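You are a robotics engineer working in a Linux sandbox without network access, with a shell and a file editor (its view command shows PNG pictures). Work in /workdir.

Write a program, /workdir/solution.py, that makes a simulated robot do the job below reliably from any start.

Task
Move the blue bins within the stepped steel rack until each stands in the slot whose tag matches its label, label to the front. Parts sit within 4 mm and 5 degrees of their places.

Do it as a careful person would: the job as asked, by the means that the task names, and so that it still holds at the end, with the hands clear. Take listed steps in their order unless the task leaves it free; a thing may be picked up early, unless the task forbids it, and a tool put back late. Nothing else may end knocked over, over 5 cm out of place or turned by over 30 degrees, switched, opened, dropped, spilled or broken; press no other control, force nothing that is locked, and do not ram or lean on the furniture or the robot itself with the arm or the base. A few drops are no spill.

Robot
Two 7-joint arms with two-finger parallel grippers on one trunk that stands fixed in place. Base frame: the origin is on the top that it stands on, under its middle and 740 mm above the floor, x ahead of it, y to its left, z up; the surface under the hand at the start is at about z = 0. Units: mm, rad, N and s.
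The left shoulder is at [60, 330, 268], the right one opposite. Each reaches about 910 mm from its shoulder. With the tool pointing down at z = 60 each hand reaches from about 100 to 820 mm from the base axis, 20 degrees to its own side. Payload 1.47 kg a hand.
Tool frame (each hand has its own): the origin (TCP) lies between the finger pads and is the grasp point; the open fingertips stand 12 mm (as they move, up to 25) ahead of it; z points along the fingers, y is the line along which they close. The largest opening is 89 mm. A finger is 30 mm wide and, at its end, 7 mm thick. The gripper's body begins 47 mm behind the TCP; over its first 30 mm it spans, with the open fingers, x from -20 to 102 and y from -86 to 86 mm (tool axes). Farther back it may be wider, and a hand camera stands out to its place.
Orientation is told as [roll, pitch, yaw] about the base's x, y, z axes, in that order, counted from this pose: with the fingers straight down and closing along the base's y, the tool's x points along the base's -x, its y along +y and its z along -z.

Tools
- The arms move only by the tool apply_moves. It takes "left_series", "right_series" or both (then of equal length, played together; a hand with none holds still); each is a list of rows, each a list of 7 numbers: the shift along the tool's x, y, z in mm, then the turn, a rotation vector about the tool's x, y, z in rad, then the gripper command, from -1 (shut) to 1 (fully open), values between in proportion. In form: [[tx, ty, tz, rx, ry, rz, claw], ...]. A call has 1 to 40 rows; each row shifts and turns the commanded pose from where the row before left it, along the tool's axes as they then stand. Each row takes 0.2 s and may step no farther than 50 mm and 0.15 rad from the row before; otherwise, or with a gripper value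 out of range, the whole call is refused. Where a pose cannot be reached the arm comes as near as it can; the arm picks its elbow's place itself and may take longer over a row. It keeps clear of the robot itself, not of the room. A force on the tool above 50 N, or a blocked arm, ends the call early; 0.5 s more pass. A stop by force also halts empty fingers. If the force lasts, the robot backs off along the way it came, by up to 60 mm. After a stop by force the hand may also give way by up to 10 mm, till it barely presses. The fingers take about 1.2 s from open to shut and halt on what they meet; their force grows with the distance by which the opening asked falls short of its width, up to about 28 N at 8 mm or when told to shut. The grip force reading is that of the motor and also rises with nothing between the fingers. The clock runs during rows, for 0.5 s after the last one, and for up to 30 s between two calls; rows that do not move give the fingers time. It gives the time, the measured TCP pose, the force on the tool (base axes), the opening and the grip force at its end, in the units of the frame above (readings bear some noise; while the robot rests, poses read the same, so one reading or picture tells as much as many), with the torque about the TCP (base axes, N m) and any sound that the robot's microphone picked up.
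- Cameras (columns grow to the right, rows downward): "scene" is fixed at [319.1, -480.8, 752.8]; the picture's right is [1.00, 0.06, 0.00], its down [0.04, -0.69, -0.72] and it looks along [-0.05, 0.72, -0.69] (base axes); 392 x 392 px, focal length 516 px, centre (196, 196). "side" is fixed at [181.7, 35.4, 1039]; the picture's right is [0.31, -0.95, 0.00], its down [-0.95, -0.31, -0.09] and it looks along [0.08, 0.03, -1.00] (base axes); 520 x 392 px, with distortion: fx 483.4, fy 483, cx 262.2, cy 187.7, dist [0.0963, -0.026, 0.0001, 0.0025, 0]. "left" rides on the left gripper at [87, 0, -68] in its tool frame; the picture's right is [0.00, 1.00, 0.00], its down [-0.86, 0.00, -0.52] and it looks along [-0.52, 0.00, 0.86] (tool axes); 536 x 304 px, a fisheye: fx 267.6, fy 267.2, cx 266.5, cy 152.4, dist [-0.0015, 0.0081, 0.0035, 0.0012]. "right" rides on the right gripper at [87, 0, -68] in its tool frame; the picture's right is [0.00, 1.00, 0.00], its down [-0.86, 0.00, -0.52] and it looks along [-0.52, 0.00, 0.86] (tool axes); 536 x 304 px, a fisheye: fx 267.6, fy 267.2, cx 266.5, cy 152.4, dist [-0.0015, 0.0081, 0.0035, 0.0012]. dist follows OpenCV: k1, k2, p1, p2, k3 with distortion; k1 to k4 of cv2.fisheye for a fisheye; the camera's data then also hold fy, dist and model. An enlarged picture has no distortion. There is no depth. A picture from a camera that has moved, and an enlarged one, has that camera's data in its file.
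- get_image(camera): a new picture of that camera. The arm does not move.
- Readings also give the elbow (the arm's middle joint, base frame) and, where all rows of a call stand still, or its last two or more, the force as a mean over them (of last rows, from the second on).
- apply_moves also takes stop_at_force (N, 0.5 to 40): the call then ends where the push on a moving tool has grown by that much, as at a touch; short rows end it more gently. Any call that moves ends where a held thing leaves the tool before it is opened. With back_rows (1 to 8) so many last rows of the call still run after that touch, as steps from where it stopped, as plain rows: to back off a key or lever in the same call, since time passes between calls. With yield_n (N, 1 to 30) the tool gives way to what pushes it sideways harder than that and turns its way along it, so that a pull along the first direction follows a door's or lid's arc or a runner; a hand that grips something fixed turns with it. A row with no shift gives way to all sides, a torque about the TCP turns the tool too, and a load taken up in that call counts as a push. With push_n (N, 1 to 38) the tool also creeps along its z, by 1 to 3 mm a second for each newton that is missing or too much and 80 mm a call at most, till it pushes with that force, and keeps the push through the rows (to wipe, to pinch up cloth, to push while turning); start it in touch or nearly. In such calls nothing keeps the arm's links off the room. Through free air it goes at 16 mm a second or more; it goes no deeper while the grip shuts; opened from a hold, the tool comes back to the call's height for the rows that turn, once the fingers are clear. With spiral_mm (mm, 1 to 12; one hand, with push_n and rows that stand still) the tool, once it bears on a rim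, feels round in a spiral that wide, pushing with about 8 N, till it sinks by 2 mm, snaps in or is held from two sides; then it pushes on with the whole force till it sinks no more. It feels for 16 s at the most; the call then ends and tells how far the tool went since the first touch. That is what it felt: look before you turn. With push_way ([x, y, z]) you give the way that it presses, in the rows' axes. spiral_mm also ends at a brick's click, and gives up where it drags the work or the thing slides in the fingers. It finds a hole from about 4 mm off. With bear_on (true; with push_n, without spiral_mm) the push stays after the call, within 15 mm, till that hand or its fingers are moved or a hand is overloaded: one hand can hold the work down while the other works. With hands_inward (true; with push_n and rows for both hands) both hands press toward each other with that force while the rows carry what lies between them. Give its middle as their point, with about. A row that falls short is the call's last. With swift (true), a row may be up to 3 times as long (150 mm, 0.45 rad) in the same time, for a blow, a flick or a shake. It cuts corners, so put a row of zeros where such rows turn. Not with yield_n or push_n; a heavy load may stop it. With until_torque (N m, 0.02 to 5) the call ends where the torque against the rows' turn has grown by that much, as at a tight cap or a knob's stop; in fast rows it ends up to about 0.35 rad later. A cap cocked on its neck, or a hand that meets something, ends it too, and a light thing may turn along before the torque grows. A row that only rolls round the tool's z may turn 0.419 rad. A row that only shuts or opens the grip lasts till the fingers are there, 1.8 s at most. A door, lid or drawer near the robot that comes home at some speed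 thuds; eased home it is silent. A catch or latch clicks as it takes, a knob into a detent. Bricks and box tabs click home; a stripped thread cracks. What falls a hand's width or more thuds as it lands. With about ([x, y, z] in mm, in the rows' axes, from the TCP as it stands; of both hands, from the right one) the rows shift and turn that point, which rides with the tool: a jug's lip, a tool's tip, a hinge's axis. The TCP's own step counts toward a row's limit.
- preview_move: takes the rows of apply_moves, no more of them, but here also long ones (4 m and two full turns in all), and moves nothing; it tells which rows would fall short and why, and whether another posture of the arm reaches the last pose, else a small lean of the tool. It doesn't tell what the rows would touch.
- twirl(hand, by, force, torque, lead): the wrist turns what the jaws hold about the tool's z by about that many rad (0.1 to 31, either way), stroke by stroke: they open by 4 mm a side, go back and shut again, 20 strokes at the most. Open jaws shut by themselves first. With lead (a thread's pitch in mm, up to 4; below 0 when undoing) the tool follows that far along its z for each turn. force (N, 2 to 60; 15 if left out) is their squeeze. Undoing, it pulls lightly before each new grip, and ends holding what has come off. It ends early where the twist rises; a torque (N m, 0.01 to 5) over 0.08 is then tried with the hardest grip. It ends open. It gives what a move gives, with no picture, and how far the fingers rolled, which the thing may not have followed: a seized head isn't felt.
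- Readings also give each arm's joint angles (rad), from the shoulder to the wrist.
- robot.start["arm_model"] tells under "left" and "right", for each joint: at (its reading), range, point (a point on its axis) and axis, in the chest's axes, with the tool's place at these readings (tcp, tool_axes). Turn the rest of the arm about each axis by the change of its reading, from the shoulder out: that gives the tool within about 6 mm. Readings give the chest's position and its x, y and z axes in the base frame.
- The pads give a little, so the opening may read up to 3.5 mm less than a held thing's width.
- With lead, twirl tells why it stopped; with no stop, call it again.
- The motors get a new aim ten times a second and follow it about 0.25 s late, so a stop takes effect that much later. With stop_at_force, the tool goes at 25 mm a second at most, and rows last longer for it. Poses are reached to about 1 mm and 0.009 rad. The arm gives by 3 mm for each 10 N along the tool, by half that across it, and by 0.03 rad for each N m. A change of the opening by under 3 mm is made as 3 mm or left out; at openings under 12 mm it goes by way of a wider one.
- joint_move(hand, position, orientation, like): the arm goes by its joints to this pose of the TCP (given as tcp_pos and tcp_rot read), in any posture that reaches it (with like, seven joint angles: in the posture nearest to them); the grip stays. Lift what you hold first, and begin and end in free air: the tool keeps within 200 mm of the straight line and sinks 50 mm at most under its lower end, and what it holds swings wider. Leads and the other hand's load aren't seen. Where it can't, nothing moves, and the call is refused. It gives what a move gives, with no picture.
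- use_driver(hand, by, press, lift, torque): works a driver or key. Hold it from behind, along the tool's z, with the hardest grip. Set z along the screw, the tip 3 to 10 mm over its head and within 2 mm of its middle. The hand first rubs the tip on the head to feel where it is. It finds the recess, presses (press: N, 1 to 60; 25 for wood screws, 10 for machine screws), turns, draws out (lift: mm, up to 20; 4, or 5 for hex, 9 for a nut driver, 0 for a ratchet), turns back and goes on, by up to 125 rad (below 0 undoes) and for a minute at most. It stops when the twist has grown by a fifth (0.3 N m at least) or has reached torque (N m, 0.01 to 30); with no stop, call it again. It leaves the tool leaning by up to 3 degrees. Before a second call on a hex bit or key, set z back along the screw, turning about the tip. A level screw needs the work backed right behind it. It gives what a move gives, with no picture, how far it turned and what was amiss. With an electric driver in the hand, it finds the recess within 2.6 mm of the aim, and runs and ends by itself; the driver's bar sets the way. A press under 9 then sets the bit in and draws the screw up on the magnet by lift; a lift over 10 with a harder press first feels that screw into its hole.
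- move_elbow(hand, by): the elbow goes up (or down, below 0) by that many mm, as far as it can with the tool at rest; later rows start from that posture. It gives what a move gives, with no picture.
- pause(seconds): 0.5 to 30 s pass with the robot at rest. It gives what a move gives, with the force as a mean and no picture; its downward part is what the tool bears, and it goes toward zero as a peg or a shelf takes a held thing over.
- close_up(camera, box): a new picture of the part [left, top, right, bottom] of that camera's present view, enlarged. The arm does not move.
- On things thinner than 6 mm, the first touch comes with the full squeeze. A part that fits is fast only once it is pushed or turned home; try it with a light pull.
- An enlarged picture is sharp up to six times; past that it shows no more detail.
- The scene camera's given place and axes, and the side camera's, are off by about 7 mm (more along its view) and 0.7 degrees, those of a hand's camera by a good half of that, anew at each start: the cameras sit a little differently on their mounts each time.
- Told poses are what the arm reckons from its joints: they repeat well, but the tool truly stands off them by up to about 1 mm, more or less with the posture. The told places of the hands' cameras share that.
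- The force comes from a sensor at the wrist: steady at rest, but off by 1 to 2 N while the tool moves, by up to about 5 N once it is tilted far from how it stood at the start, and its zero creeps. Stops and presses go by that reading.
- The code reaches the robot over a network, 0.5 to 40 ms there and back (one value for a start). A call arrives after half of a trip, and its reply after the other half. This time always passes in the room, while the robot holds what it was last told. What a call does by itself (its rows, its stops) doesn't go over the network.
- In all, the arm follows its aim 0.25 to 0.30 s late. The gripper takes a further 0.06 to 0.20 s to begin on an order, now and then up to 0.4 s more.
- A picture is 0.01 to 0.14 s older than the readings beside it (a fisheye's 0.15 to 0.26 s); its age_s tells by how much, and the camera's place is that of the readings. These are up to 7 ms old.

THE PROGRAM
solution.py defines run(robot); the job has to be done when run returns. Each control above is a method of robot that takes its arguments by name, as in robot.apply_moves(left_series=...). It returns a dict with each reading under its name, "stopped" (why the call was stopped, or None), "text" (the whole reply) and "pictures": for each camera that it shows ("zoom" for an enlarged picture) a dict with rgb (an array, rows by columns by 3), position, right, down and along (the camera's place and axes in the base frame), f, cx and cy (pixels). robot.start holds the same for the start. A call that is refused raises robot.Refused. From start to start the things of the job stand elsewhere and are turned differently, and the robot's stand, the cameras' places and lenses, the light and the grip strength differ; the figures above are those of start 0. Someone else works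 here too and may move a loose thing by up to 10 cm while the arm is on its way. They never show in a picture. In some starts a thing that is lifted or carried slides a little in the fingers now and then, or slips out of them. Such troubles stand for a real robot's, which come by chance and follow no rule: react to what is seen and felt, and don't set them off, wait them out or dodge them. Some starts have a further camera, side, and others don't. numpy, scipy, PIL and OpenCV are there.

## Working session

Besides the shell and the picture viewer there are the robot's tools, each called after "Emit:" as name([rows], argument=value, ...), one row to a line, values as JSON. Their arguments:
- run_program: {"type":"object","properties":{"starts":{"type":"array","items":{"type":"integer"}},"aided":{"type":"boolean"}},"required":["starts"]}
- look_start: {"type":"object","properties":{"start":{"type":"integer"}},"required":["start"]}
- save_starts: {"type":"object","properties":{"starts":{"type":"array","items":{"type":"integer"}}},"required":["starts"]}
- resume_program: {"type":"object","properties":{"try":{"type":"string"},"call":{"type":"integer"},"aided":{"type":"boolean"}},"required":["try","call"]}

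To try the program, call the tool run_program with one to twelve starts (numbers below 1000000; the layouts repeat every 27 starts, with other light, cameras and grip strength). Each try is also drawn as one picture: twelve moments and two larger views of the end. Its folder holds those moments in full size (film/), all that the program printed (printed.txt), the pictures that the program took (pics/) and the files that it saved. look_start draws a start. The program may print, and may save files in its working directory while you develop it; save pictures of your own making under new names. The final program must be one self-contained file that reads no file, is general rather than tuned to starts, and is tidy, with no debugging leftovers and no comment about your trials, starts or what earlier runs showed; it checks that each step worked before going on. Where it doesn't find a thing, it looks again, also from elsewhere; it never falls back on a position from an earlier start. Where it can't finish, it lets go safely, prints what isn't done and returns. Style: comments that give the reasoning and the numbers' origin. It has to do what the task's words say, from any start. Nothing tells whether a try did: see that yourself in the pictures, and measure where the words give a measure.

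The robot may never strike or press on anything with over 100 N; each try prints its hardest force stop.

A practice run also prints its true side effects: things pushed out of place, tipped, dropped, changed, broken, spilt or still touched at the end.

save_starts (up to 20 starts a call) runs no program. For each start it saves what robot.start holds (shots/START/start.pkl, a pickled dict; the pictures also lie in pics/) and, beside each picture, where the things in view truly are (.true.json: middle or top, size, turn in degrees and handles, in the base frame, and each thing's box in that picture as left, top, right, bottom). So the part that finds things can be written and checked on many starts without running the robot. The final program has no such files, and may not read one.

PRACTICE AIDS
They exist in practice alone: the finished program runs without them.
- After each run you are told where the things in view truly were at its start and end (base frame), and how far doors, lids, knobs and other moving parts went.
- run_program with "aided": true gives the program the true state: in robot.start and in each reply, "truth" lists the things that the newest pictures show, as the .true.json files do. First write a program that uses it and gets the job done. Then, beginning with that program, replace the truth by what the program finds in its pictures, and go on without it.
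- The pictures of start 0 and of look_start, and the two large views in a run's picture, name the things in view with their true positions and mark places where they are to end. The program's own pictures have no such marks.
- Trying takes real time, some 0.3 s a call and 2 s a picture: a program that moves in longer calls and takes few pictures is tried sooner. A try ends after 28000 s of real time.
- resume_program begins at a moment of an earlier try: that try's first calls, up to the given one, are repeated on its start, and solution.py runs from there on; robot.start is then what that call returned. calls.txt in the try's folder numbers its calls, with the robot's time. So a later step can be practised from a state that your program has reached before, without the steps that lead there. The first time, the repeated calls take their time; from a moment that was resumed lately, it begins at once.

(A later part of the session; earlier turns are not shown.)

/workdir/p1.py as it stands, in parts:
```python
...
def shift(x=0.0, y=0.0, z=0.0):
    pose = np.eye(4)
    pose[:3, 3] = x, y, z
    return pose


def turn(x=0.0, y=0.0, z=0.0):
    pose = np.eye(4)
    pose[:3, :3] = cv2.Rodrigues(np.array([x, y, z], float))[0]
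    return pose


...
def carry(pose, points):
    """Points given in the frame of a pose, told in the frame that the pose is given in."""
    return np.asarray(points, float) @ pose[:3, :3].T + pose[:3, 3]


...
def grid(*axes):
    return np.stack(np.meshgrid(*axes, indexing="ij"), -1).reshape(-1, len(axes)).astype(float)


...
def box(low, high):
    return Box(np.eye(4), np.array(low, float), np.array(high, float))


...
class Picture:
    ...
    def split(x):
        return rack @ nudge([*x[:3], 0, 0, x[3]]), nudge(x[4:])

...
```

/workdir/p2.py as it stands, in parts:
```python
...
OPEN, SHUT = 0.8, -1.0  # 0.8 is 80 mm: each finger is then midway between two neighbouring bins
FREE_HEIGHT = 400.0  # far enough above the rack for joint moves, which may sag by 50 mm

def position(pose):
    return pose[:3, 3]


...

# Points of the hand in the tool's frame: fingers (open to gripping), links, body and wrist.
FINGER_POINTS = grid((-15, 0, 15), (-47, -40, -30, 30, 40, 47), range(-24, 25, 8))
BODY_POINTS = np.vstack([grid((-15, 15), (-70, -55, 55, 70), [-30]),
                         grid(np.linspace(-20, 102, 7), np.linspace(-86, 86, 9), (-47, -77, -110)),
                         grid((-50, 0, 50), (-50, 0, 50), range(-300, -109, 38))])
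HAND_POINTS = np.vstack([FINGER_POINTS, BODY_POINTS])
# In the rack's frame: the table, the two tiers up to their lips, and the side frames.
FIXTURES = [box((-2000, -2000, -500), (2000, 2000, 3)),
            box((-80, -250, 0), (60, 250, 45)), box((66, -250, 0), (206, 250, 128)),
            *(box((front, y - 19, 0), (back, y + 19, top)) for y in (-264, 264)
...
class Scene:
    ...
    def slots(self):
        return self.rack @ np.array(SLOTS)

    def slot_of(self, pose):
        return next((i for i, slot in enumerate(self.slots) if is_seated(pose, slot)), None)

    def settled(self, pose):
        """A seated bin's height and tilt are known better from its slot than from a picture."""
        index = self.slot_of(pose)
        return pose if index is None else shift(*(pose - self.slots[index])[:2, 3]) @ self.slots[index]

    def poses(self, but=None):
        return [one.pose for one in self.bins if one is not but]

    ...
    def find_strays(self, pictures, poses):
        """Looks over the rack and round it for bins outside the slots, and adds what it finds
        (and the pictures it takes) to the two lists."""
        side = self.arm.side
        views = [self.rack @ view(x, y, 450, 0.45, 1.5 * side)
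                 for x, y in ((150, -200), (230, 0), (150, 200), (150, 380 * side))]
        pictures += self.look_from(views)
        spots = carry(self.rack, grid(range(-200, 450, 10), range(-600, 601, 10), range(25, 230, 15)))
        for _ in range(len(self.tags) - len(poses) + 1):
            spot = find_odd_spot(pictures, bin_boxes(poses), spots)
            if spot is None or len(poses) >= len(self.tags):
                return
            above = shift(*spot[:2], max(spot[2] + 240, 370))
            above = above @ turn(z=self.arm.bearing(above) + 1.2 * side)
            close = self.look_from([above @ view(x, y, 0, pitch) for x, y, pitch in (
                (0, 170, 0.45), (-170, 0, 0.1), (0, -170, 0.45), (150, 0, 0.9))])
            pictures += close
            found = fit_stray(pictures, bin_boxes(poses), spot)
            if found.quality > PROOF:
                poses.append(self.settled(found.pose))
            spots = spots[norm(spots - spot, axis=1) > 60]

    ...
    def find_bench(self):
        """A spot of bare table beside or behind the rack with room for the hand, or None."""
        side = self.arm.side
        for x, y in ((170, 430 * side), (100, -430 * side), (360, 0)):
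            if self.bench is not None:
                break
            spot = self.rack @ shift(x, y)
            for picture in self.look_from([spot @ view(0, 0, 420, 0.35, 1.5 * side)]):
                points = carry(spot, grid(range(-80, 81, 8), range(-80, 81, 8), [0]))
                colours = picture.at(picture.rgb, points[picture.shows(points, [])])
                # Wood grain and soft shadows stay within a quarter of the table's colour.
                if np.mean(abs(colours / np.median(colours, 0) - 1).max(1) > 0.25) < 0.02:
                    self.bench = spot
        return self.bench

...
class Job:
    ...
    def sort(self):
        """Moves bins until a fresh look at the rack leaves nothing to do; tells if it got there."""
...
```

```bash
cd /workdir && ./lg 012_start116 210 | sed -n 18,100p; cat runs/012_start116/printed.txt
```

```text
 inspect [-0.04 -0.09 0. 0. 0. 0. ] c [242.14 146.18 60.05]
20 33.5 apply l 14 8 [244.2, 145.3, 75.5] [0.002, 0.201, -0.005] w 80.0 F [-0.7, 0.1, 0.8] q [ 0.44 -0.32 0.28 2.82 0.3 0.81 -2.67] 
21 35.6 apply l 1 [244.3, 145.3, 75.6] [0.0, 0.201, -0.005] w 57.7 F [-0.9, 0.0, 1.0] q [ 0.44 -0.32 0.28 2.82 0.3 0.81 -2.67] 
22 37.2 apply l 5 10 [244.8, 146.1, 90.3] [0.0, 0.201, -0.005] w 57.7 F [-1.0, 0.0, -0.3] q [ 0.44 -0.37 0.27 2.81 0.29 0.87 -2.67] 
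23 41.8 apply l 20 [390.5, -141.6, 255.1] [-0.003, 0.204, 0.003] w 64.4 F [-0.8, -0.3, 0.5] q [ 0.61 0.49 0.4 1.33 -0.01 1.47 -2.16] 
24 43.0 apply l 1 [391.3, -140.8, 255.1] [-0.003, 0.204, 0.005] w 88.7 F [-0.8, -0.3, 0.4] q [ 0.61 0.49 0.4 1.33 -0.01 1.47 -2.16] 
25 44.7 apply l 6 [389.9, -141.1, 394.0] [-0.005, 0.204, 0.005] w 88.7 F [-1.1, -0.2, 0.6] q [ 0.8 0.78 0.33 0.41 -0.05 2.08 -2.11] 
26 45.7 apply l 1 [389.9, -141.0, 393.8] [-0.003, 0.204, 0.005] w 80.0 F [-0.9, 0.0, 0.5] q [ 0.8 0.78 0.33 0.41 -0.05 2.08 -2.11] 
27 46.5 apply l 13 15 [389.2, -140.3, 394.7] [-0.003, 0.204, 0.005] w 80.0 F [-1.0, -0.1, 0.6] q [ 0.79 0.77 0.33 0.43 -0.05 2.07 -2.11] 
28 47.9 apply l 2 [388.1, -139.1, 398.7] [-0.007, 0.203, 0.005] w 80.0 F [-0.8, -0.1, 0.5] q [ 0.8 0.76 0.3 0.43 -0.03 2.08 -2.12] 
29 49.2 joint l 0 [360.6, 60.3, 500.9] [-0.004, 0.447, 0.0] w 80.0 F [-1.5, -0.1, 1.1] q [ 0.38 0.33 0.27 0.81 0.26 2.36 -2.33] 
30 PIC 6 ([388.0, 146.0, 143.0], 0, -90.0)
32 54.1 apply l 16 [283.2, 101.4, 301.2] [0.007, 0.447, 1.503] w 88.7 F [-0.1, -0.3, -1.0] q [ 0.1 -0.8 0.3 2.53 0.67 1.32 -1.46] 
33 PIC 7 ([388.0, 146.0, 143.0], 0, -90.0)
35 58.0 apply l 16 [232.8, 196.3, 309.2] [-0.004, 0.295, -0.002] w 88.7 F [-1.3, 0.1, 0.8] q [ 0.41 -0.68 0.05 2.37 0.17 1.72 -2.69] 
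36 PIC 8 ([388.0, 242.0, 143.0], 0, -90.0)
38 60.2 apply l 8 [233.0, 51.4, 308.6] [0.0, 0.305, -0.002] w 88.7 F [-1.1, -0.1, 0.9] q [ 0.51 -0.37 0.28 2.15 0.31 1.58 -2.42] 
39 PIC 9 ([388.0, 146.0, 143.0], 0, -90.0)
41 62.4 apply l 8 [233.2, -91.8, 309.4] [0.004, 0.293, 0.0] w 88.7 F [-1.1, 0.1, 0.6] q [ 0.61 0.04 0.45 1.76 0.24 1.5 -2.12] 
42 PIC 10 ([388.0, -46.0, 143.0], 0, -90.0)
44 71.2 apply l 16 [395.9, -100.7, 350.1] [0.007, 0.455, 1.504] w 88.7 F [-0.1, -0.2, -1.4] q [ 0.46 -0.02 0.32 1.83 0.4 1.06 -1.01] 
45 PIC 11 ([388.0, -142.0, 143.0], 0, -90.0)
47 74.0 apply l 11 [474.9, 99.5, 352.4] [0.0, 0.448, 1.506] w 88.7 F [0.1, -0.3, -1.2] q [ 0.26 -0.13 0.05 1.91 0.46 1.28 -1.45] 
48 PIC 12 ([388.0, 146.0, 143.0], 0, -90.0)
50 76.9 apply l 11 [395.2, 298.7, 351.5] [-0.003, 0.447, 1.499] w 88.7 F [0.1, -0.4, -1.2] q [ 0.05 -0.45 -0.2 2.15 0.35 1.52 -1.81] 
51 PIC 13 ([388.0, 242.0, 143.0], 0, -90.0)
53 79.5 apply l 10 [394.9, 479.7, 351.0] [-0.003, 0.447, 1.499] w 88.7 F [-0.2, -0.4, -1.3] q [-0.06 -0.19 -0.53 1.88 0.26 1.7 -2.21] 
54 PIC 14 ([388.0, 242.0, 143.0], 0, -90.0)
56 82.8 apply l 12 [222.6, 320.8, 271.7] [0.002, 0.454, 0.434] w 88.7 F [-1.1, -0.2, 0.0] q [ 0.17 -0.76 -0.24 2.52 0.04 1.78 -2.67] 
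57 PIC 15 ([388.0, 242.0, 143.0], 0, -90.0)
59 85.6 apply l 11 [168.5, 108.2, 294.0] [-0.004, 0.102, 0.433] w 88.7 F [-0.4, -0.2, 0.0] q [ 0.31 -0.94 0.45 2.48 0.45 1.6 -2.13] 
60 PIC 16 ([240.0, 150.0, 64.0], 22, -90.0)
62 88.5 apply l 11 [366.4, 12.1, 270.8] [0.0, 0.447, 0.427] w 88.7 F [-1.1, -0.2, 0.1] q [ 0.15 0.05 0.46 1.88 0.36 1.46 -2.18] 
63 PIC 17 ([388.0, -46.0, 143.0], 0, -90.0)
65 91.3 apply l 11 [386.4, 209.8, 260.1] [-0.003, 0.902, 0.433] w 88.7 F [-2.0, -0.5, 0.5] q [-0.13 0.2 0.2 1.83 0.39 1.92 -2.65] 
66 PIC 18 ([388.0, 242.0, 143.0], 0, -90.0)
 fit_stray 0.64 spot [250.35 146.19 73.41] c [240.24 149.13 64.19] tilt 22 None
 match [0.25 0.24 0.58 0.32 0.23 0.31 0.24 0.29] [1.3 1.7 1.51 1.06 1.97 0.86 2.12 1.64]
68 107.2 apply l 16 [414.8, 538.3, 327.6] [0.0, 0.347, 1.506] w 88.7 F [-0.1, -0.5, -0.9] q [-0.49 -0.04 -0.18 1.8 0.24 1.63 -2.33] 
69 PIC 19 ([388.0, 242.0, 143.0], 0, -90.0)
 next_move home 9 to None [411.2 480.43 50.14 0. 0. 90.09] grip [ 0. 0. 3. 0. 11.46 0. ]
71 113.1 apply l 24 [237.9, 118.1, 145.3] [0.38, 0.168, 0.075] w 80.0 F [-1.2, 0.1, 1.5] q [ 0.09 -0.29 0.81 2.48 0.11 1.27 -2.31] 
72 PIC 20 ([240.0, 150.0, 64.0], 22, -90.0)
 fitq bin1 0.85 [-0.6 0.58 0.59 -0.28 -1.51 -0.26]
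 inspect [-0.6 0.58 0.59 -0.28 -1.51 -0.26] c [240.28 149.34 64.91]
73 116.6 apply l 14 8 [238.7, 139.6, 90.5] [0.375, 0.143, 0.055] w 80.0 F [-1.0, 0.0, 1.3] q [ 0.04 -0.23 0.86 2.62 0.06 1.06 -2.29] 
74 118.7 apply l 1 [238.8, 139.5, 90.7] [0.375, 0.143, 0.055] w 58.0 F [-1.1, -0.2, 1.3] q [ 0.04 -0.23 0.86 2.62 0.06 1.06 -2.29] 
75 120.1 apply l 4 10 [239.1, 139.4, 105.3] [0.375, 0.143, 0.055] w 58.0 F [-1.2, -0.1, 0.6] q [ 0.06 -0.28 0.84 2.6 0.09 1.12 -2.33] 
76 126.2 apply l 28 [410.2, 480.5, 143.2] [-0.002, 0.196, 1.569] w 58.0 F [0.0, -0.3, -1.3] q [-0.44 -0.11 -0.05 2.41 0.21 0.94 -2.19] 
77 133.1 apply l 34 3 [410.4, 481.4, 56.1] [-0.002, 0.196, 1.57] w 58.0 F [-0.1, -0.6, 0.2] q [-0.43 0.09 -0.05 2.48 0.29 0.68 -2.28] TOUCH
78 134.5 apply l 1 [410.5, 481.4, 56.0] [-0.002, 0.196, 1.57] w 79.5 F [0.1, -0.4, -0.6] q [-0.43 0.09 -0.05 2.48 0.29 0.68 -2.28] 
79 137.6 apply l 13 8 [410.2, 481.7, 113.4] [-0.002, 0.196, 1.57] w 79.5 F [-0.1, -0.1, -0.7] q [-0.43 -0.05 -0.06 2.44 0.23 0.85 -2.22] 
80 PIC 21 ([410.0, 481.0, 25.0], 0, 0.0)
 fitq bin1 0.94 [ 0.09 1.17 -0.99 -0.35 -1.02 0.04]
 inspect [ 0.09 1.17 -0.99 -0.35 -1.02 0.04] c [410.19 480.96 24.16]
 next_move home 9 to 1 [241.73 146.17 85.14 0. 0. 0.09] grip [ 2. 0. -10. 0. 11.46 0. ]
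82 140.9 apply l 13 [409.9, 482.7, 96.9] [-0.003, 0.183, 1.571] w 79.5 F [0.2, -0.1, -0.3] q [-0.4 -0.02 -0.09 2.46 0.23 0.79 -2.23] 
83 PIC 22 ([410.0, 481.0, 25.0], 0, 0.0)
 fitq bin1 1.00 [-0.01 0. 0.22 -0.14 -0.47 0.03]
 inspect [-0.01 0. 0.22 -0.14 -0.47 0.03] c [410.24 481.16 24.39]
84 144.4 apply l 14 8 [409.9, 482.4, 39.1] [-0.011, 0.178, 1.571] w 79.5 F [0.1, -0.5, -0.3] q [-0.39 0.13 -0.08 2.5 0.31 0.6 -2.3 ] 
85 146.5 apply l 1 [410.0, 482.6, 39.3] [-0.011, 0.178, 1.571] w 57.7 F [0.0, -0.4, 0.0] q [-0.39 0.13 -0.08 2.5 0.31 0.6 -2.3 ] 
86 148.1 apply l 5 10 [409.8, 482.4, 54.1] [-0.011, 0.176, 1.571] w 57.7 F [0.0, -0.3, -1.1] q [-0.39 0.09 -0.08 2.5 0.28 0.65 -2.28] 
87 153.6 apply l 25 [244.2, 146.1, 164.4] [-0.002, 0.204, 0.007] w 57.7 F [-0.9, -0.3, 0.1] q [ 0.24 -0.58 0.42 2.69 0.36 1.2 -2.73] 
88 PIC 23 ([242.0, 147.0, 150.0], 2, -90.0)
 sight rel [ 0.43 0.5 90.37 0.21 1.2 0.36] hang [-0.44 1.54 0.94 0.25 0.8 0.01] slot [-0.09 0.87 -0.17]
89 158.0 apply l 17 4 [244.3, 145.6, 87.5] [-0.007, 0.18, -0.004] w 57.7 F [-0.8, -0.5, 0.2] q [ 0.26 -0.41 0.48 2.82 0.4 0.87 -2.74] 
90 PIC 24 ([243.0, 146.0, 73.0], 0, -90.0)
 sight rel [ 0.06 0.32 13.8 -0.11 -0.35 -0.11] hang [-0.98 1.25 0.73 0.25 0.8 0.08] slot [-0.68 0.45 -0.78]
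91 160.0 apply l 7 3 [244.5, 146.3, 74.8] [-0.002, 0.185, -0.002] w 57.7 F [-1.2, -0.5, 0.9] q [ 0.26 -0.36 0.49 2.83 0.39 0.81 -2.74] TOUCH
92 PIC 25 ([243.0, 147.0, 61.0], 1, -90.0)
 sight rel [ 0.76 0.82 1.43 0.14 -0.05 -0.05] hang [-0.64 1.27 0.98 0.25 0.8 0.07] slot [-0.8 0.61 -0.84]
93 161.5 apply l 1 [244.5, 146.3, 74.8] [-0.002, 0.185, -0.002] w 80.3 F [-0.7, -0.7, 0.8] q [ 0.26 -0.35 0.49 2.83 0.39 0.81 -2.74] 
94 164.7 apply l 13 8 [245.0, 145.6, 133.5] [-0.002, 0.185, -0.002] w 80.3 F [-1.0, -0.3, 0.4] q [ 0.27 -0.53 0.42 2.75 0.36 1.06 -2.72] 
95 PIC 26 ([243.0, 146.0, 60.0], 0, -90.0)
 fitq bin1 1.00 [ 0.32 1.24 0.16 -0.12 -0.57 -0.12]
 inspect [ 0.32 1.24 0. 0. 0. -0. ] c [242.05 147.4 60.14]
96 167.3 apply l 10 [246.3, 146.2, 399.8] [-0.002, 0.185, -0.002] w 80.3 F [-0.8, -0.4, 0.4] q [ 0.23 -0.6 0.27 2.04 0.24 1.85 -2.65] 
97 169.5 joint l 0 [360.7, 59.7, 500.7] [0.002, 0.449, 0.002] w 80.3 F [-1.6, -0.2, 0.9] q [ 0.31 0.34 0.39 0.8 0.22 2.36 -2.31] 
98 PIC 27 ([388.0, 146.0, 143.0], 0, -90.0)
100 174.1 apply l 16 [282.8, 100.6, 301.0] [0.003, 0.452, 1.501] w 88.7 F [-0.2, -0.6, -0.9] q [ 0.05 -0.81 0.33 2.53 0.7 1.34 -1.49] 
101 PIC 28 ([388.0, 146.0, 143.0], 0, -90.0)
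103 177.9 apply l 16 [233.1, 196.0, 309.5] [-0.002, 0.299, 0.0] w 88.7 F [-0.9, -0.4, 0.8] q [ 0.38 -0.68 0.08 2.37 0.18 1.72 -2.7 ] 
Looking again: the arm fell short of its aim
bins 8 strays 0
```

View /workdir/start0/pics/000_side.png

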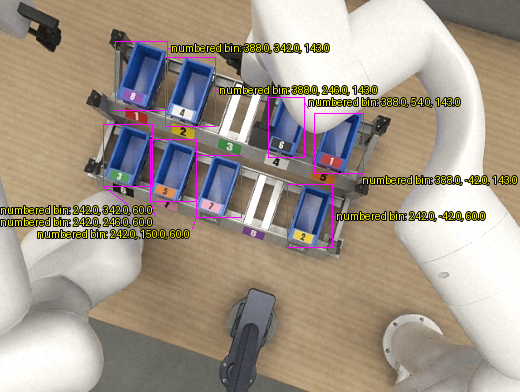

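```bash
cd /workdir && ls runs/011_start200 runs/011_start200/film | head -40; python - <<'E'
import pickle,glob,numpy as np
for f in sorted(glob.glob('shots/*/start.pkl'),key=lambda f:int(f.split('/')[1])):
    s=pickle.load(open(f,'rb'));print(f.split('/')[1],s['left_tcp_pos'],s['right_tcp_pos'],s['left_tcp_rot'],np.round(s['pictures']['scene']['position']))
E
```

```text
runs/011_start200:
D.pkl
calls.txt
film
film.png
log.txt
pics
printed.txt
solution.py

runs/011_start200/film:
00_0s.png
01_17s.png
02_33s.png
03_50s.png
04_68s.png
05_82s.png
06_102s.png
07_114s.png
08_137s.png
09_167s.png
10_193s.png
11_229s.png
0 [338.0, 431.2, 414.2] [384.0, 75.5, 381.0] [0.0, 0.0, 0.0] [ 319. -481.  753.]
1 [338.8, 195.7, 395.4] [378.2, -101.4, 320.1] [0.0, 0.002, 0.0] [-298.  422.  768.]
2 [321.3, 223.8, 370.4] [514.0, -55.3, 352.0] [0.0, 0.0, 0.0] [ 421. -586.  711.]
3 [414.0, 522.3, 351.6] [317.3, 48.8, 416.7] [0.0, -0.002, -0.002] [ 816. -194.  726.]
4 [344.4, 187.0, 403.5] [380.8, -90.2, 384.2] [0.0, 0.0, 0.002] [ 253. -591.  811.]
5 [451.8, 400.8, 315.2] [382.2, -84.9, 342.1] [0.0, 0.0, -0.004] [ 902. -656.  901.]
6 [377.5, 517.4, 343.7] [386.1, 63.3, 327.7] [-0.002, 0.0, 0.001] [755. -18. 873.]
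7 [390.2, 247.8, 314.0] [363.1, -147.8, 395.0] [0.002, -0.004, -0.002] [798. -82. 777.]
8 [360.3, 291.2, 317.9] [383.3, -79.6, 328.7] [0.0, 0.0, 0.002] [ 731. -397.  715.]
9 [421.7, 507.2, 338.6] [391.3, 23.2, 415.0] [0.0, 0.0, 0.0] [ 425. -505.  692.]
10 [344.8, 185.5, 345.2] [359.8, -153.7, 322.6] [0.0, -0.002, -0.002] [-114.  378.  915.]
11 [375.0, 271.4, 326.3] [380.1, -93.6, 384.6] [0.0, 0.0, 0.0] [107. 521. 906.]
12 [336.7, 430.2, 350.1] [462.6, 14.8, 338.0] [0.0, 0.0, 0.0] [ 519. -834.  802.]
13 [359.7, 155.2, 415.3] [375.4, -112.2, 331.7] [0.0, 0.0, 0.0] [ 263. -688.  688.]
14 [290.6, 262.6, 409.4] [316.4, -51.2, 391.3] [0.0, 0.0, 0.0] [-60. 437. 909.]
15 [348.5, 400.0, 353.0] [315.9, 52.3, 373.0] [-0.002, 0.0, 0.0] [ 746. -179.  778.]
16 [355.9, 162.4, 371.0] [373.4, -118.0, 333.9] [0.0, 0.0, -0.002] [-166. -382.  888.]
17 [350.1, 302.9, 333.5] [317.7, -40.1, 385.3] [0.0, 0.002, 0.002] [ 376. -657.  636.]
18 [389.2, 250.8, 347.7] [372.2, -122.7, 381.5] [0.0, 0.0, 0.0] [730.  63. 849.]
19 [412.2, 306.4, 414.0] [382.9, -81.1, 413.5] [0.0, 0.0, 0.0] [-223.  387.  842.]
20 [394.6, 242.2, 366.8] [377.0, -106.7, 411.9] [0.0, -0.002, 0.002] [-223.  635. 1146.]
21 [344.2, 309.1, 335.2] [318.7, -29.8, 412.1] [0.0, 0.002, 0.0] [-161.  424.  863.]
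22 [387.7, 251.9, 321.6] [374.2, -114.2, 345.0] [0.002, -0.002, 0.0] [ 334. -625.  756.]
23 [410.5, 371.1, 313.0] [389.9, -35.3, 337.4] [0.0, 0.0, 0.0] [ 298. -562.  788.]
24 [403.7, 226.2, 329.1] [358.7, -157.3, 362.6] [0.0, -0.002, -0.002] [ 736. -162.  824.]
25 [379.5, 264.9, 382.9] [380.0, -93.0, 369.8] [0.0, 0.0, 0.0] [ 199. -671.  637.]
26 [302.1, 249.9, 412.4] [461.9, -28.3, 364.2] [0.0, 0.0, 0.002] [579. 920. 946.]
27 [360.4, 461.6, 357.1] [461.5, 32.3, 338.3] [0.0, 0.0, 0.0] [ 519. -472.  689.]
28 [341.5, 191.6, 365.9] [363.1, -145.7, 317.9] [0.0, 0.0, 0.0] [-248.  432.  802.]
29 [303.8, 248.3, 398.9] [388.6, -48.5, 337.2] [0.003, -0.002, 0.0] [ 395. -556.  773.]
30 [328.6, 394.5, 387.4] [462.3, 23.9, 307.4] [0.0, -0.002, 0.0] [166. 821. 657.]
31 [334.6, 203.3, 411.4] [362.7, -147.6, 309.2] [0.0, 0.0, 0.0] [833. 120. 724.]
32 [371.5, 275.5, 376.0] [379.0, -98.5, 338.4] [0.0, 0.0, 0.0] [-36. 530. 856.]
33 [334.4, 484.3, 403.9] [318.0, 37.1, 399.2] [0.0, 0.0, 0.0] [ 981. -493.  875.]
34 [343.3, 188.1, 389.5] [372.9, -119.0, 356.9] [0.0, 0.0, 0.0] [ 252. -665.  723.]
35 [375.0, 271.4, 363.0] [319.5, -25.8, 388.6] [0.002, -0.002, 0.002] [-191.  422.  845.]
36 [420.3, 443.8, 320.6] [318.5, 34.0, 407.3] [0.0, 0.002, 0.0] [ 337. -528.  685.]
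37 [360.3, 152.5, 379.4] [359.3, -155.0, 359.4] [0.0, 0.0, 0.0] [-247.  383.  838.]
38 [279.5, 665.1, 340.6] [317.6, -43.6, 382.2] [0.0, 0.0, 0.0] [ 246. -546.  824.]
39 [362.1, 528.2, 336.5] [462.6, 10.2, 335.2] [-0.002, 0.002, -0.002] [ 497. -509.  646.]
```

```bash
cd /workdir && cp p2.py p2_v2.py && cp p1.py p1_v2.py && python - <<'E'
s=open('p2.py').read()
def rep(a,b):
    global s
    assert s.count(a)==1,(s.count(a),a)
    s=s.replace(a,b)
rep('FREE_HEIGHT = 400.0  # far enough above the rack for joint moves, which may sag by 50 mm',
    'FREE_HEIGHT = 340.0  # far enough above the rack for joint moves, which may sag by 50 mm')
rep('''                         grid((-50, 0, 50), (-50, 0, 50), range(-300, -109, 38))])
HAND_POINTS = np.vstack([FINGER_POINTS, BODY_POINTS])
# In the rack's frame: the table, the two tiers up to their lips, and the side frames.
FIXTURES = [box((-2000, -2000, -500), (2000, 2000, 3)),
''','''                         grid((-50, 0, 50), (-50, 0, 50), (-140, -170))])
# The wrist stands up to 130 mm out from the tool's axis, to any side.
WRIST_POINTS = np.vstack([carry(turn(z=k * np.pi / 6), grid([130], [0], (-200, -250, -300)))
                          for k in range(12)])
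HAND_POINTS = np.vstack([FINGER_POINTS, BODY_POINTS, WRIST_POINTS])
# In the rack's frame: the table, the wall behind it, the tiers up to their lips, the side frames.
FIXTURES = [box((-2000, -2000, -500), (2000, 2000, 3)), box((490, -2000, 0), (2000, 2000, 2000)),
''')
rep("# Points of the hand in the tool's frame: fingers (open to gripping), links, body and wrist.",
    "# Points of the hand in the tool's frame: the fingers (open to gripping), their links, the body.")
rep('''        index = self.slot_of(pose)
        return pose if index is None else shift(*(pose - self.slots[index])[:2, 3]) @ self.slots[index]
''','''        index = self.slot_of(pose)
        if index is None:
            return pose
        return shift(*position(pose - self.slots[index])[:2]) @ self.slots[index]
''')
rep('''        spots = carry(self.rack, grid(range(-200, 450, 10), range(-600, 601, 10), range(25, 230, 15)))
''','''        spots = carry(self.rack,
                      grid(range(-200, 450, 10), range(-600, 601, 10), range(25, 230, 15)))
''')
rep('''(0, 170, 0.45), (-170, 0, 0.1), (0, -170, 0.45), (150, 0, 0.9))])''','''(0, 170, 0.45), (-170, 0, 0.1), (0, -170, 0.45), (90, 0, 0.7))])''')
rep('''        """A spot of bare table beside or behind the rack with room for the hand, or None."""''','''        """A spot of bare table beside the rack with room for the hand, or None."""''')
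rep('''((170, 430 * side), (100, -430 * side), (360, 0)):''','''((170, 430 * side), (100, -430 * side)):''')
open('p2.py','w').write(s)
E
awk 'length>100{print FILENAME": "FNR": "length}' p1.py p2.py; cat p1.py p2.py rec.py > solution.py; python -c "import solution"; python -m pyflakes p1.py 2>&1 | head
```

```text
python3.13: No module named pyflakes
```

Emit:
run_program(starts=[300,301,302,303,304,305,306,307,308,309,310,311])

```text
start 300: the program ran to its end; ended at 251 s after 149 calls; force stops 0; side effects: none; picture: runs/013_start300/film.png
truly, at the start (base frame, mm): numbered bin middle [388.0, -42.0, 143.0], turned -90.0 degrees; numbered bin middle [242.0, -42.0, 60.0], turned -90.0 degrees; numbered bin middle [242.0, 342.0, 60.0], turned -90.0 degrees; numbered bin middle [388.0, 246.0, 143.0], turned -90.0 degrees; numbered bin middle [242.0, 246.0, 60.0], turned -90.0 degrees; numbered bin middle [388.0, 54.0, 143.0], turned -90.0 degrees; numbered bin middle [242.0, 150.0, 60.0], turned -90.0 degrees; numbered bin middle [388.0, 342.0, 143.0], turned -90.0 degrees
truly, at the end (base frame, mm): numbered bin middle [388.0, 342.0, 143.0], turned -90.0 degrees; numbered bin middle [389.0, 245.0, 143.0], turned -90.0 degrees; numbered bin middle [389.0, 149.0, 143.0], turned -90.0 degrees; numbered bin middle [388.0, 53.0, 143.0], turned -91.0 degrees; numbered bin middle [389.0, -42.0, 143.0], turned -90.0 degrees; numbered bin middle [243.0, 342.0, 60.0], turned -90.0 degrees; numbered bin middle [243.0, 245.0, 60.0], turned -90.0 degrees; numbered bin middle [242.0, 54.0, 60.0], turned -90.0 degrees
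Done: every numbered slot holds its bin.

start 301: the program ran to its end; ended at 244 s after 147 calls; force stops 0; side effects: none; picture: runs/013_start301/film.png
truly, at the start (base frame, mm): numbered bin middle [338.0, -192.0, 143.0], turned -90.0 degrees; numbered bin middle [192.0, -192.0, 60.0], turned -90.0 degrees; numbered bin middle [192.0, 192.0, 60.0], turned -90.0 degrees; numbered bin middle [338.0, 96.0, 143.0], turned -90.0 degrees; numbered bin middle [192.0, 96.0, 60.0], turned -90.0 degrees; numbered bin middle [338.0, -96.0, 143.0], turned -90.0 degrees; numbered bin middle [192.0, 0.0, 60.0], turned -90.0 degrees; numbered bin middle [338.0, 192.0, 143.0], turned -90.0 degrees
truly, at the end (base frame, mm): numbered bin middle [339.0, 192.0, 143.0], turned -90.0 degrees; numbered bin middle [339.0, 95.0, 143.0], turned -90.0 degrees; numbered bin middle [339.0, 0.0, 143.0], turned -90.0 degrees; numbered bin middle [339.0, -96.0, 143.0], turned -90.0 degrees; numbered bin middle [339.0, -192.0, 143.0], turned -90.0 degrees; numbered bin middle [192.0, 192.0, 60.0], turned -90.0 degrees; numbered bin middle [192.0, 96.0, 60.0], turned -90.0 degrees; numbered bin middle [193.0, -96.0, 60.0], turned -90.0 degrees
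Done: every numbered slot holds its bin.

start 302: the program ran to its end; ended at 253 s after 150 calls; force stops 0; side effects: none; picture: runs/013_start302/film.png
truly, at the start (base frame, mm): numbered bin middle [388.0, -142.0, 143.0], turned -90.0 degrees; numbered bin middle [242.0, -142.0, 60.0], turned -90.0 degrees; numbered bin middle [242.0, 242.0, 60.0], turned -90.0 degrees; numbered bin middle [388.0, 146.0, 143.0], turned -90.0 degrees; numbered bin middle [242.0, 146.0, 60.0], turned -90.0 degrees; numbered bin middle [388.0, -46.0, 143.0], turned -90.0 degrees; numbered bin middle [242.0, 50.0, 60.0], turned -90.0 degrees; numbered bin middle [388.0, 242.0, 143.0], turned -90.0 degrees
truly, at the end (base frame, mm): numbered bin middle [388.0, 241.0, 143.0], turned -90.0 degrees; numbered bin middle [388.0, 146.0, 143.0], turned -90.0 degrees; numbered bin middle [388.0, 49.0, 143.0], turned -90.0 degrees; numbered bin middle [389.0, -46.0, 143.0], turned -90.0 degrees; numbered bin middle [389.0, -142.0, 143.0], turned -90.0 degrees; numbered bin middle [243.0, 241.0, 60.0], turned -90.0 degrees; numbered bin middle [243.0, 146.0, 60.0], turned -90.0 degrees; numbered bin middle [243.0, -46.0, 60.0], turned -90.0 degrees
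Done: every numbered slot holds its bin.

start 303: the program ran to its end; ended at 248 s after 145 calls; force stops 0; side effects: none; picture: runs/013_start303/film.png
truly, at the start (base frame, mm): numbered bin middle [388.0, -42.0, 143.0], turned -90.0 degrees; numbered bin middle [242.0, -42.0, 60.0], turned -90.0 degrees; numbered bin middle [242.0, 342.0, 60.0], turned -90.0 degrees; numbered bin middle [388.0, 246.0, 143.0], turned -90.0 degrees; numbered bin middle [242.0, 246.0, 60.0], turned -90.0 degrees; numbered bin middle [388.0, 54.0, 143.0], turned -90.0 degrees; numbered bin middle [242.0, 150.0, 60.0], turned -90.0 degrees; numbered bin middle [388.0, 342.0, 143.0], turned -90.0 degrees
truly, at the end (base frame, mm): numbered bin middle [388.0, 342.0, 143.0], turned -90.0 degrees; numbered bin middle [389.0, 245.0, 143.0], turned -90.0 degrees; numbered bin middle [388.0, 150.0, 143.0], turned -90.0 degrees; numbered bin middle [388.0, 53.0, 143.0], turned -90.0 degrees; numbered bin middle [388.0, -43.0, 143.0], turned -90.0 degrees; numbered bin middle [243.0, 342.0, 60.0], turned -90.0 degrees; numbered bin middle [243.0, 246.0, 60.0], turned -90.0 degrees; numbered bin middle [242.0, 53.0, 60.0], turned -90.0 degrees
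Done: every numbered slot holds its bin.

start 304: the program ran to its end; ended at 240 s after 144 calls; force stops 0; side effects: none; picture: runs/013_start304/film.png
truly, at the start (base frame, mm): numbered bin middle [338.0, -192.0, 143.0], turned -90.0 degrees; numbered bin middle [192.0, -192.0, 60.0], turned -90.0 degrees; numbered bin middle [192.0, 192.0, 60.0], turned -90.0 degrees; numbered bin middle [338.0, 96.0, 143.0], turned -90.0 degrees; numbered bin middle [192.0, 96.0, 60.0], turned -90.0 degrees; numbered bin middle [338.0, -96.0, 143.0], turned -90.0 degrees; numbered bin middle [192.0, 0.0, 60.0], turned -90.0 degrees; numbered bin middle [338.0, 192.0, 143.0], turned -90.0 degrees
truly, at the end (base frame, mm): numbered bin middle [338.0, 191.0, 143.0], turned -90.0 degrees; numbered bin middle [339.0, 96.0, 143.0], turned -90.0 degrees; numbered bin middle [338.0, 0.0, 143.0], turned -90.0 degrees; numbered bin middle [338.0, -97.0, 143.0], turned -90.0 degrees; numbered bin middle [339.0, -193.0, 143.0], turned -90.0 degrees; numbered bin middle [193.0, 191.0, 60.0], turned -90.0 degrees; numbered bin middle [193.0, 95.0, 60.0], turned -90.0 degrees; numbered bin middle [193.0, -97.0, 60.0], turned -90.0 degrees
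Done: every numbered slot holds its bin.

start 305: the program ran to its end; ended at 247 s after 149 calls; force stops 0; side effects: none; picture: runs/013_start305/film.png
truly, at the start (base frame, mm): numbered bin middle [388.0, -142.0, 143.0], turned -90.0 degrees; numbered bin middle [242.0, -142.0, 60.0], turned -90.0 degrees; numbered bin middle [242.0, 242.0, 60.0], turned -90.0 degrees; numbered bin middle [388.0, 146.0, 143.0], turned -90.0 degrees; numbered bin middle [242.0, 146.0, 60.0], turned -90.0 degrees; numbered bin middle [388.0, -46.0, 143.0], turned -90.0 degrees; numbered bin middle [242.0, 50.0, 60.0], turned -90.0 degrees; numbered bin middle [388.0, 242.0, 143.0], turned -90.0 degrees
truly, at the end (base frame, mm): numbered bin middle [389.0, 242.0, 143.0], turned -90.0 degrees; numbered bin middle [388.0, 146.0, 143.0], turned -90.0 degrees; numbered bin middle [389.0, 50.0, 143.0], turned -90.0 degrees; numbered bin middle [389.0, -47.0, 143.0], turned -90.0 degrees; numbered bin middle [389.0, -142.0, 143.0], turned -90.0 degrees; numbered bin middle [243.0, 241.0, 60.0], turned -90.0 degrees; numbered bin middle [244.0, 146.0, 60.0], turned -90.0 degrees; numbered bin middle [243.0, -46.0, 60.0], turned -90.0 degrees
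Done: every numbered slot holds its bin.

start 306: the program ran to its end; ended at 251 s after 147 calls; force stops 0; side effects: none; picture: runs/013_start306/film.png
truly, at the start (base frame, mm): numbered bin middle [388.0, -42.0, 143.0], turned -90.0 degrees; numbered bin middle [242.0, -42.0, 60.0], turned -90.0 degrees; numbered bin middle [242.0, 342.0, 60.0], turned -90.0 degrees; numbered bin middle [388.0, 246.0, 143.0], turned -90.0 degrees; numbered bin middle [242.0, 246.0, 60.0], turned -90.0 degrees; numbered bin middle [388.0, 54.0, 143.0], turned -90.0 degrees; numbered bin middle [242.0, 150.0, 60.0], turned -90.0 degrees; numbered bin middle [388.0, 342.0, 143.0], turned -90.0 degrees
truly, at the end (base frame, mm): numbered bin middle [388.0, 342.0, 143.0], turned -90.0 degrees; numbered bin middle [389.0, 246.0, 143.0], turned -90.0 degrees; numbered bin middle [387.0, 150.0, 143.0], turned -90.0 degrees; numbered bin middle [388.0, 55.0, 143.0], turned -90.0 degrees; numbered bin middle [389.0, -43.0, 143.0], turned -90.0 degrees; numbered bin middle [242.0, 342.0, 60.0], turned -90.0 degrees; numbered bin middle [243.0, 246.0, 60.0], turned -90.0 degrees; numbered bin middle [243.0, 54.0, 60.0], turned -90.0 degrees
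Done: every numbered slot holds its bin.

start 307: the program ran to its end; ended at 239 s after 145 calls; force stops 0; side effects: none; picture: runs/013_start307/film.png
truly, at the start (base frame, mm): numbered bin middle [338.0, -192.0, 143.0], turned -90.0 degrees; numbered bin middle [192.0, -192.0, 60.0], turned -90.0 degrees; numbered bin middle [192.0, 192.0, 60.0], turned -90.0 degrees; numbered bin middle [338.0, 96.0, 143.0], turned -90.0 degrees; numbered bin middle [192.0, 96.0, 60.0], turned -90.0 degrees; numbered bin middle [338.0, -96.0, 143.0], turned -90.0 degrees; numbered bin middle [192.0, 0.0, 60.0], turned -90.0 degrees; numbered bin middle [338.0, 192.0, 143.0], turned -90.0 degrees
truly, at the end (base frame, mm): numbered bin middle [338.0, 191.0, 143.0], turned -90.0 degrees; numbered bin middle [339.0, 95.0, 143.0], turned -90.0 degrees; numbered bin middle [339.0, 0.0, 143.0], turned -90.0 degrees; numbered bin middle [339.0, -97.0, 143.0], turned -90.0 degrees; numbered bin middle [338.0, -192.0, 143.0], turned -90.0 degrees; numbered bin middle [192.0, 192.0, 60.0], turned -90.0 degrees; numbered bin middle [193.0, 96.0, 60.0], turned -90.0 degrees; numbered bin middle [193.0, -96.0, 60.0], turned -90.0 degrees
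Done: every numbered slot holds its bin.

start 308: the program ran to its end; ended at 249 s after 145 calls; force stops 0; side effects: none; picture: runs/013_start308/film.png
truly, at the start (base frame, mm): numbered bin middle [388.0, -142.0, 143.0], turned -90.0 degrees; numbered bin middle [242.0, -142.0, 60.0], turned -90.0 degrees; numbered bin middle [242.0, 242.0, 60.0], turned -90.0 degrees; numbered bin middle [388.0, 146.0, 143.0], turned -90.0 degrees; numbered bin middle [242.0, 146.0, 60.0], turned -90.0 degrees; numbered bin middle [388.0, -46.0, 143.0], turned -90.0 degrees; numbered bin middle [242.0, 50.0, 60.0], turned -90.0 degrees; numbered bin middle [388.0, 242.0, 143.0], turned -90.0 degrees
truly, at the end (base frame, mm): numbered bin middle [389.0, 242.0, 143.0], turned -90.0 degrees; numbered bin middle [388.0, 146.0, 143.0], turned -90.0 degrees; numbered bin middle [387.0, 49.0, 143.0], turned -90.0 degrees; numbered bin middle [388.0, -45.0, 143.0], turned -90.0 degrees; numbered bin middle [388.0, -142.0, 143.0], turned -90.0 degrees; numbered bin middle [242.0, 241.0, 60.0], turned -90.0 degrees; numbered bin middle [243.0, 146.0, 60.0], turned -90.0 degrees; numbered bin middle [242.0, -46.0, 60.0], turned -90.0 degrees
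Done: every numbered slot holds its bin.

start 309: the program ran to its end; ended at 252 s after 148 calls; force stops 0; side effects: none; picture: runs/013_start309/film.png
truly, at the start (base frame, mm): numbered bin middle [388.0, -42.0, 143.0], turned -90.0 degrees; numbered bin middle [242.0, -42.0, 60.0], turned -90.0 degrees; numbered bin middle [242.0, 342.0, 60.0], turned -90.0 degrees; numbered bin middle [388.0, 246.0, 143.0], turned -90.0 degrees; numbered bin middle [242.0, 246.0, 60.0], turned -90.0 degrees; numbered bin middle [388.0, 54.0, 143.0], turned -90.0 degrees; numbered bin middle [242.0, 150.0, 60.0], turned -90.0 degrees; numbered bin middle [388.0, 342.0, 143.0], turned -90.0 degrees
truly, at the end (base frame, mm): numbered bin middle [388.0, 341.0, 143.0], turned -90.0 degrees; numbered bin middle [389.0, 246.0, 143.0], turned -90.0 degrees; numbered bin middle [388.0, 150.0, 143.0], turned -90.0 degrees; numbered bin middle [388.0, 54.0, 143.0], turned -90.0 degrees; numbered bin middle [388.0, -43.0, 143.0], turned -90.0 degrees; numbered bin middle [242.0, 342.0, 60.0], turned -90.0 degrees; numbered bin middle [242.0, 246.0, 60.0], turned -90.0 degrees; numbered bin middle [243.0, 54.0, 60.0], turned -90.0 degrees
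Done: every numbered slot holds its bin.

start 310: the program ran to its end; ended at 245 s after 150 calls; force stops 0; side effects: none; picture: runs/013_start310/film.png
truly, at the start (base frame, mm): numbered bin middle [338.0, -192.0, 143.0], turned -90.0 degrees; numbered bin middle [192.0, -192.0, 60.0], turned -90.0 degrees; numbered bin middle [192.0, 192.0, 60.0], turned -90.0 degrees; numbered bin middle [338.0, 96.0, 143.0], turned -90.0 degrees; numbered bin middle [192.0, 96.0, 60.0], turned -90.0 degrees; numbered bin middle [338.0, -96.0, 143.0], turned -90.0 degrees; numbered bin middle [192.0, 0.0, 60.0], turned -90.0 degrees; numbered bin middle [338.0, 192.0, 143.0], turned -90.0 degrees
truly, at the end (base frame, mm): numbered bin middle [339.0, 191.0, 143.0], turned -90.0 degrees; numbered bin middle [339.0, 96.0, 143.0], turned -90.0 degrees; numbered bin middle [338.0, -1.0, 143.0], turned -90.0 degrees; numbered bin middle [339.0, -96.0, 143.0], turned -90.0 degrees; numbered bin middle [338.0, -192.0, 143.0], turned -90.0 degrees; numbered bin middle [192.0, 192.0, 60.0], turned -90.0 degrees; numbered bin middle [191.0, 96.0, 60.0], turned -90.0 degrees; numbered bin middle [193.0, -96.0, 60.0], turned -90.0 degrees
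Done: every numbered slot holds its bin.

start 311: the program ran to its end; ended at 246 s after 149 calls; force stops 0; side effects: none; picture: runs/013_start311/film.png
truly, at the start (base frame, mm): numbered bin middle [388.0, -142.0, 143.0], turned -90.0 degrees; numbered bin middle [242.0, -142.0, 60.0], turned -90.0 degrees; numbered bin middle [242.0, 242.0, 60.0], turned -90.0 degrees; numbered bin middle [388.0, 146.0, 143.0], turned -90.0 degrees; numbered bin middle [242.0, 146.0, 60.0], turned -90.0 degrees; numbered bin middle [388.0, -46.0, 143.0], turned -90.0 degrees; numbered bin middle [242.0, 50.0, 60.0], turned -90.0 degrees; numbered bin middle [388.0, 242.0, 143.0], turned -90.0 degrees
truly, at the end (base frame, mm): numbered bin middle [388.0, 241.0, 143.0], turned -90.0 degrees; numbered bin middle [388.0, 146.0, 143.0], turned -90.0 degrees; numbered bin middle [388.0, 50.0, 143.0], turned -90.0 degrees; numbered bin middle [389.0, -47.0, 143.0], turned -90.0 degrees; numbered bin middle [389.0, -143.0, 143.0], turned -90.0 degrees; numbered bin middle [243.0, 242.0, 60.0], turned -90.0 degrees; numbered bin middle [243.0, 146.0, 60.0], turned -90.0 degrees; numbered bin middle [243.0, -46.0, 60.0], turned -90.0 degrees
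Done: every numbered slot holds its bin.
```

```bash
cd /workdir && python stat.py.txt 013; python - <<'E'
import glob,re,numpy as np
for k in('bin1','bin2','slot'):
    q=[float(l.split()[2]) for f in glob.glob('runs/013_*/log.txt') for l in open(f) if 'fitq '+k in l]
    print(k,len(q),np.sort(q)[:12])
for f in sorted(glob.glob('runs/013_*/log.txt')):
    print(f,[ (l[:100]) for l in open(f) if 'preview' in l and '[]' not in l], sum('fitq bin2' in l for l in open(f)))
E
```

```text
start300 hq 0.85 rq 0.74 match 0.51 marg 0.24 n 53334333 slides [] q4 3.01 q7 -3.05 fin [0.8 0.5 0.8 0.4 0.3 0.4]
start301 hq 0.85 rq 0.72 match 0.57 marg 0.32 n 33443333 slides [] q4 3.04 q7 -2.80 fin [0.8 0.8 0.9 0.4 0.1 0.3]
start302 hq 0.84 rq 0.73 match 0.73 marg 0.35 n 34343334 slides [(-10, 5)] q4 2.98 q7 -2.94 fin [0.6 0.7 1.8 0.4 0.2 0.3]
start303 hq 0.82 rq 0.75 match 0.39 marg 0.36 n 33333334 slides [] q4 3.01 q7 -3.04 fin [1.  0.7 0.6 0.1 0.1 0.1]
start304 hq 0.80 rq 0.71 match 0.59 marg 0.58 n 33333333 slides [] q4 3.04 q7 -2.80 fin [1.1 0.8 0.8 0.1 0.  0.2]
start305 hq 0.85 rq 0.70 match 0.49 marg 0.39 n 43334433 slides [] q4 2.99 q7 -2.92 fin [0.8 0.4 0.8 0.4 0.1 0.2]
start306 hq 0.80 rq 0.72 match 0.58 marg 0.46 n 33344333 slides [] q4 3.01 q7 -3.03 fin [1.1 0.8 0.8 0.5 0.2 0.1]
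start307 hq 0.68 rq 0.68 match 0.58 marg 0.43 n 33333333 slides [(-14, 6), (-5, -1)] q4 3.04 q7 -2.80 fin [0.9 0.5 1.1 0.4 0.1 0.1]
start308 hq 0.85 rq 0.73 match 0.45 marg 0.54 n 33333433 slides [] q4 2.99 q7 -2.93 fin [1.  0.8 0.5 0.2 0.1 0.1]
start309 hq 0.82 rq 0.70 match 0.39 marg 0.50 n 43333343 slides [] q4 3.01 q7 -3.03 fin [1.4 0.6 0.5 0.1 0.1 0.1]
start310 hq 0.84 rq 0.65 match 0.66 marg 0.30 n 33333435 slides [(-6, -2), (-7, -2), (-14, 6), (-5, -4)] q4 3.04 q7 -2.79 fin [1.2 0.7 4.3 0.1 0.2 0.2]
start311 hq 0.88 rq 0.70 match 0.50 marg 0.36 n 44334333 slides [(-8, -2)] q4 2.98 q7 -2.93 fin [0.9 1.  1.1 0.2 0.2 0.4]
bin1 192 [0.79 0.8  0.89 0.89 0.9  0.9  0.91 0.96 0.98 0.98 0.98 0.98]
bin2 192 [0.62 0.65 0.65 0.66 0.66 0.68 0.68 0.68 0.7  0.7  0.7  0.71]
slot 311 [0.65 0.65 0.65 0.66 0.66 0.67 0.67 0.67 0.67 0.68 0.68 0.68]
runs/013_start300/log.txt [] 16
runs/013_start301/log.txt [] 16
runs/013_start302/log.txt [] 16
runs/013_start303/log.txt [] 16
runs/013_start304/log.txt [] 16
runs/013_start305/log.txt [] 16
runs/013_start306/log.txt [] 16
runs/013_start307/log.txt [] 16
runs/013_start308/log.txt [] 16
runs/013_start309/log.txt [] 16
runs/013_start310/log.txt [] 16
runs/013_start311/log.txt [] 16
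```

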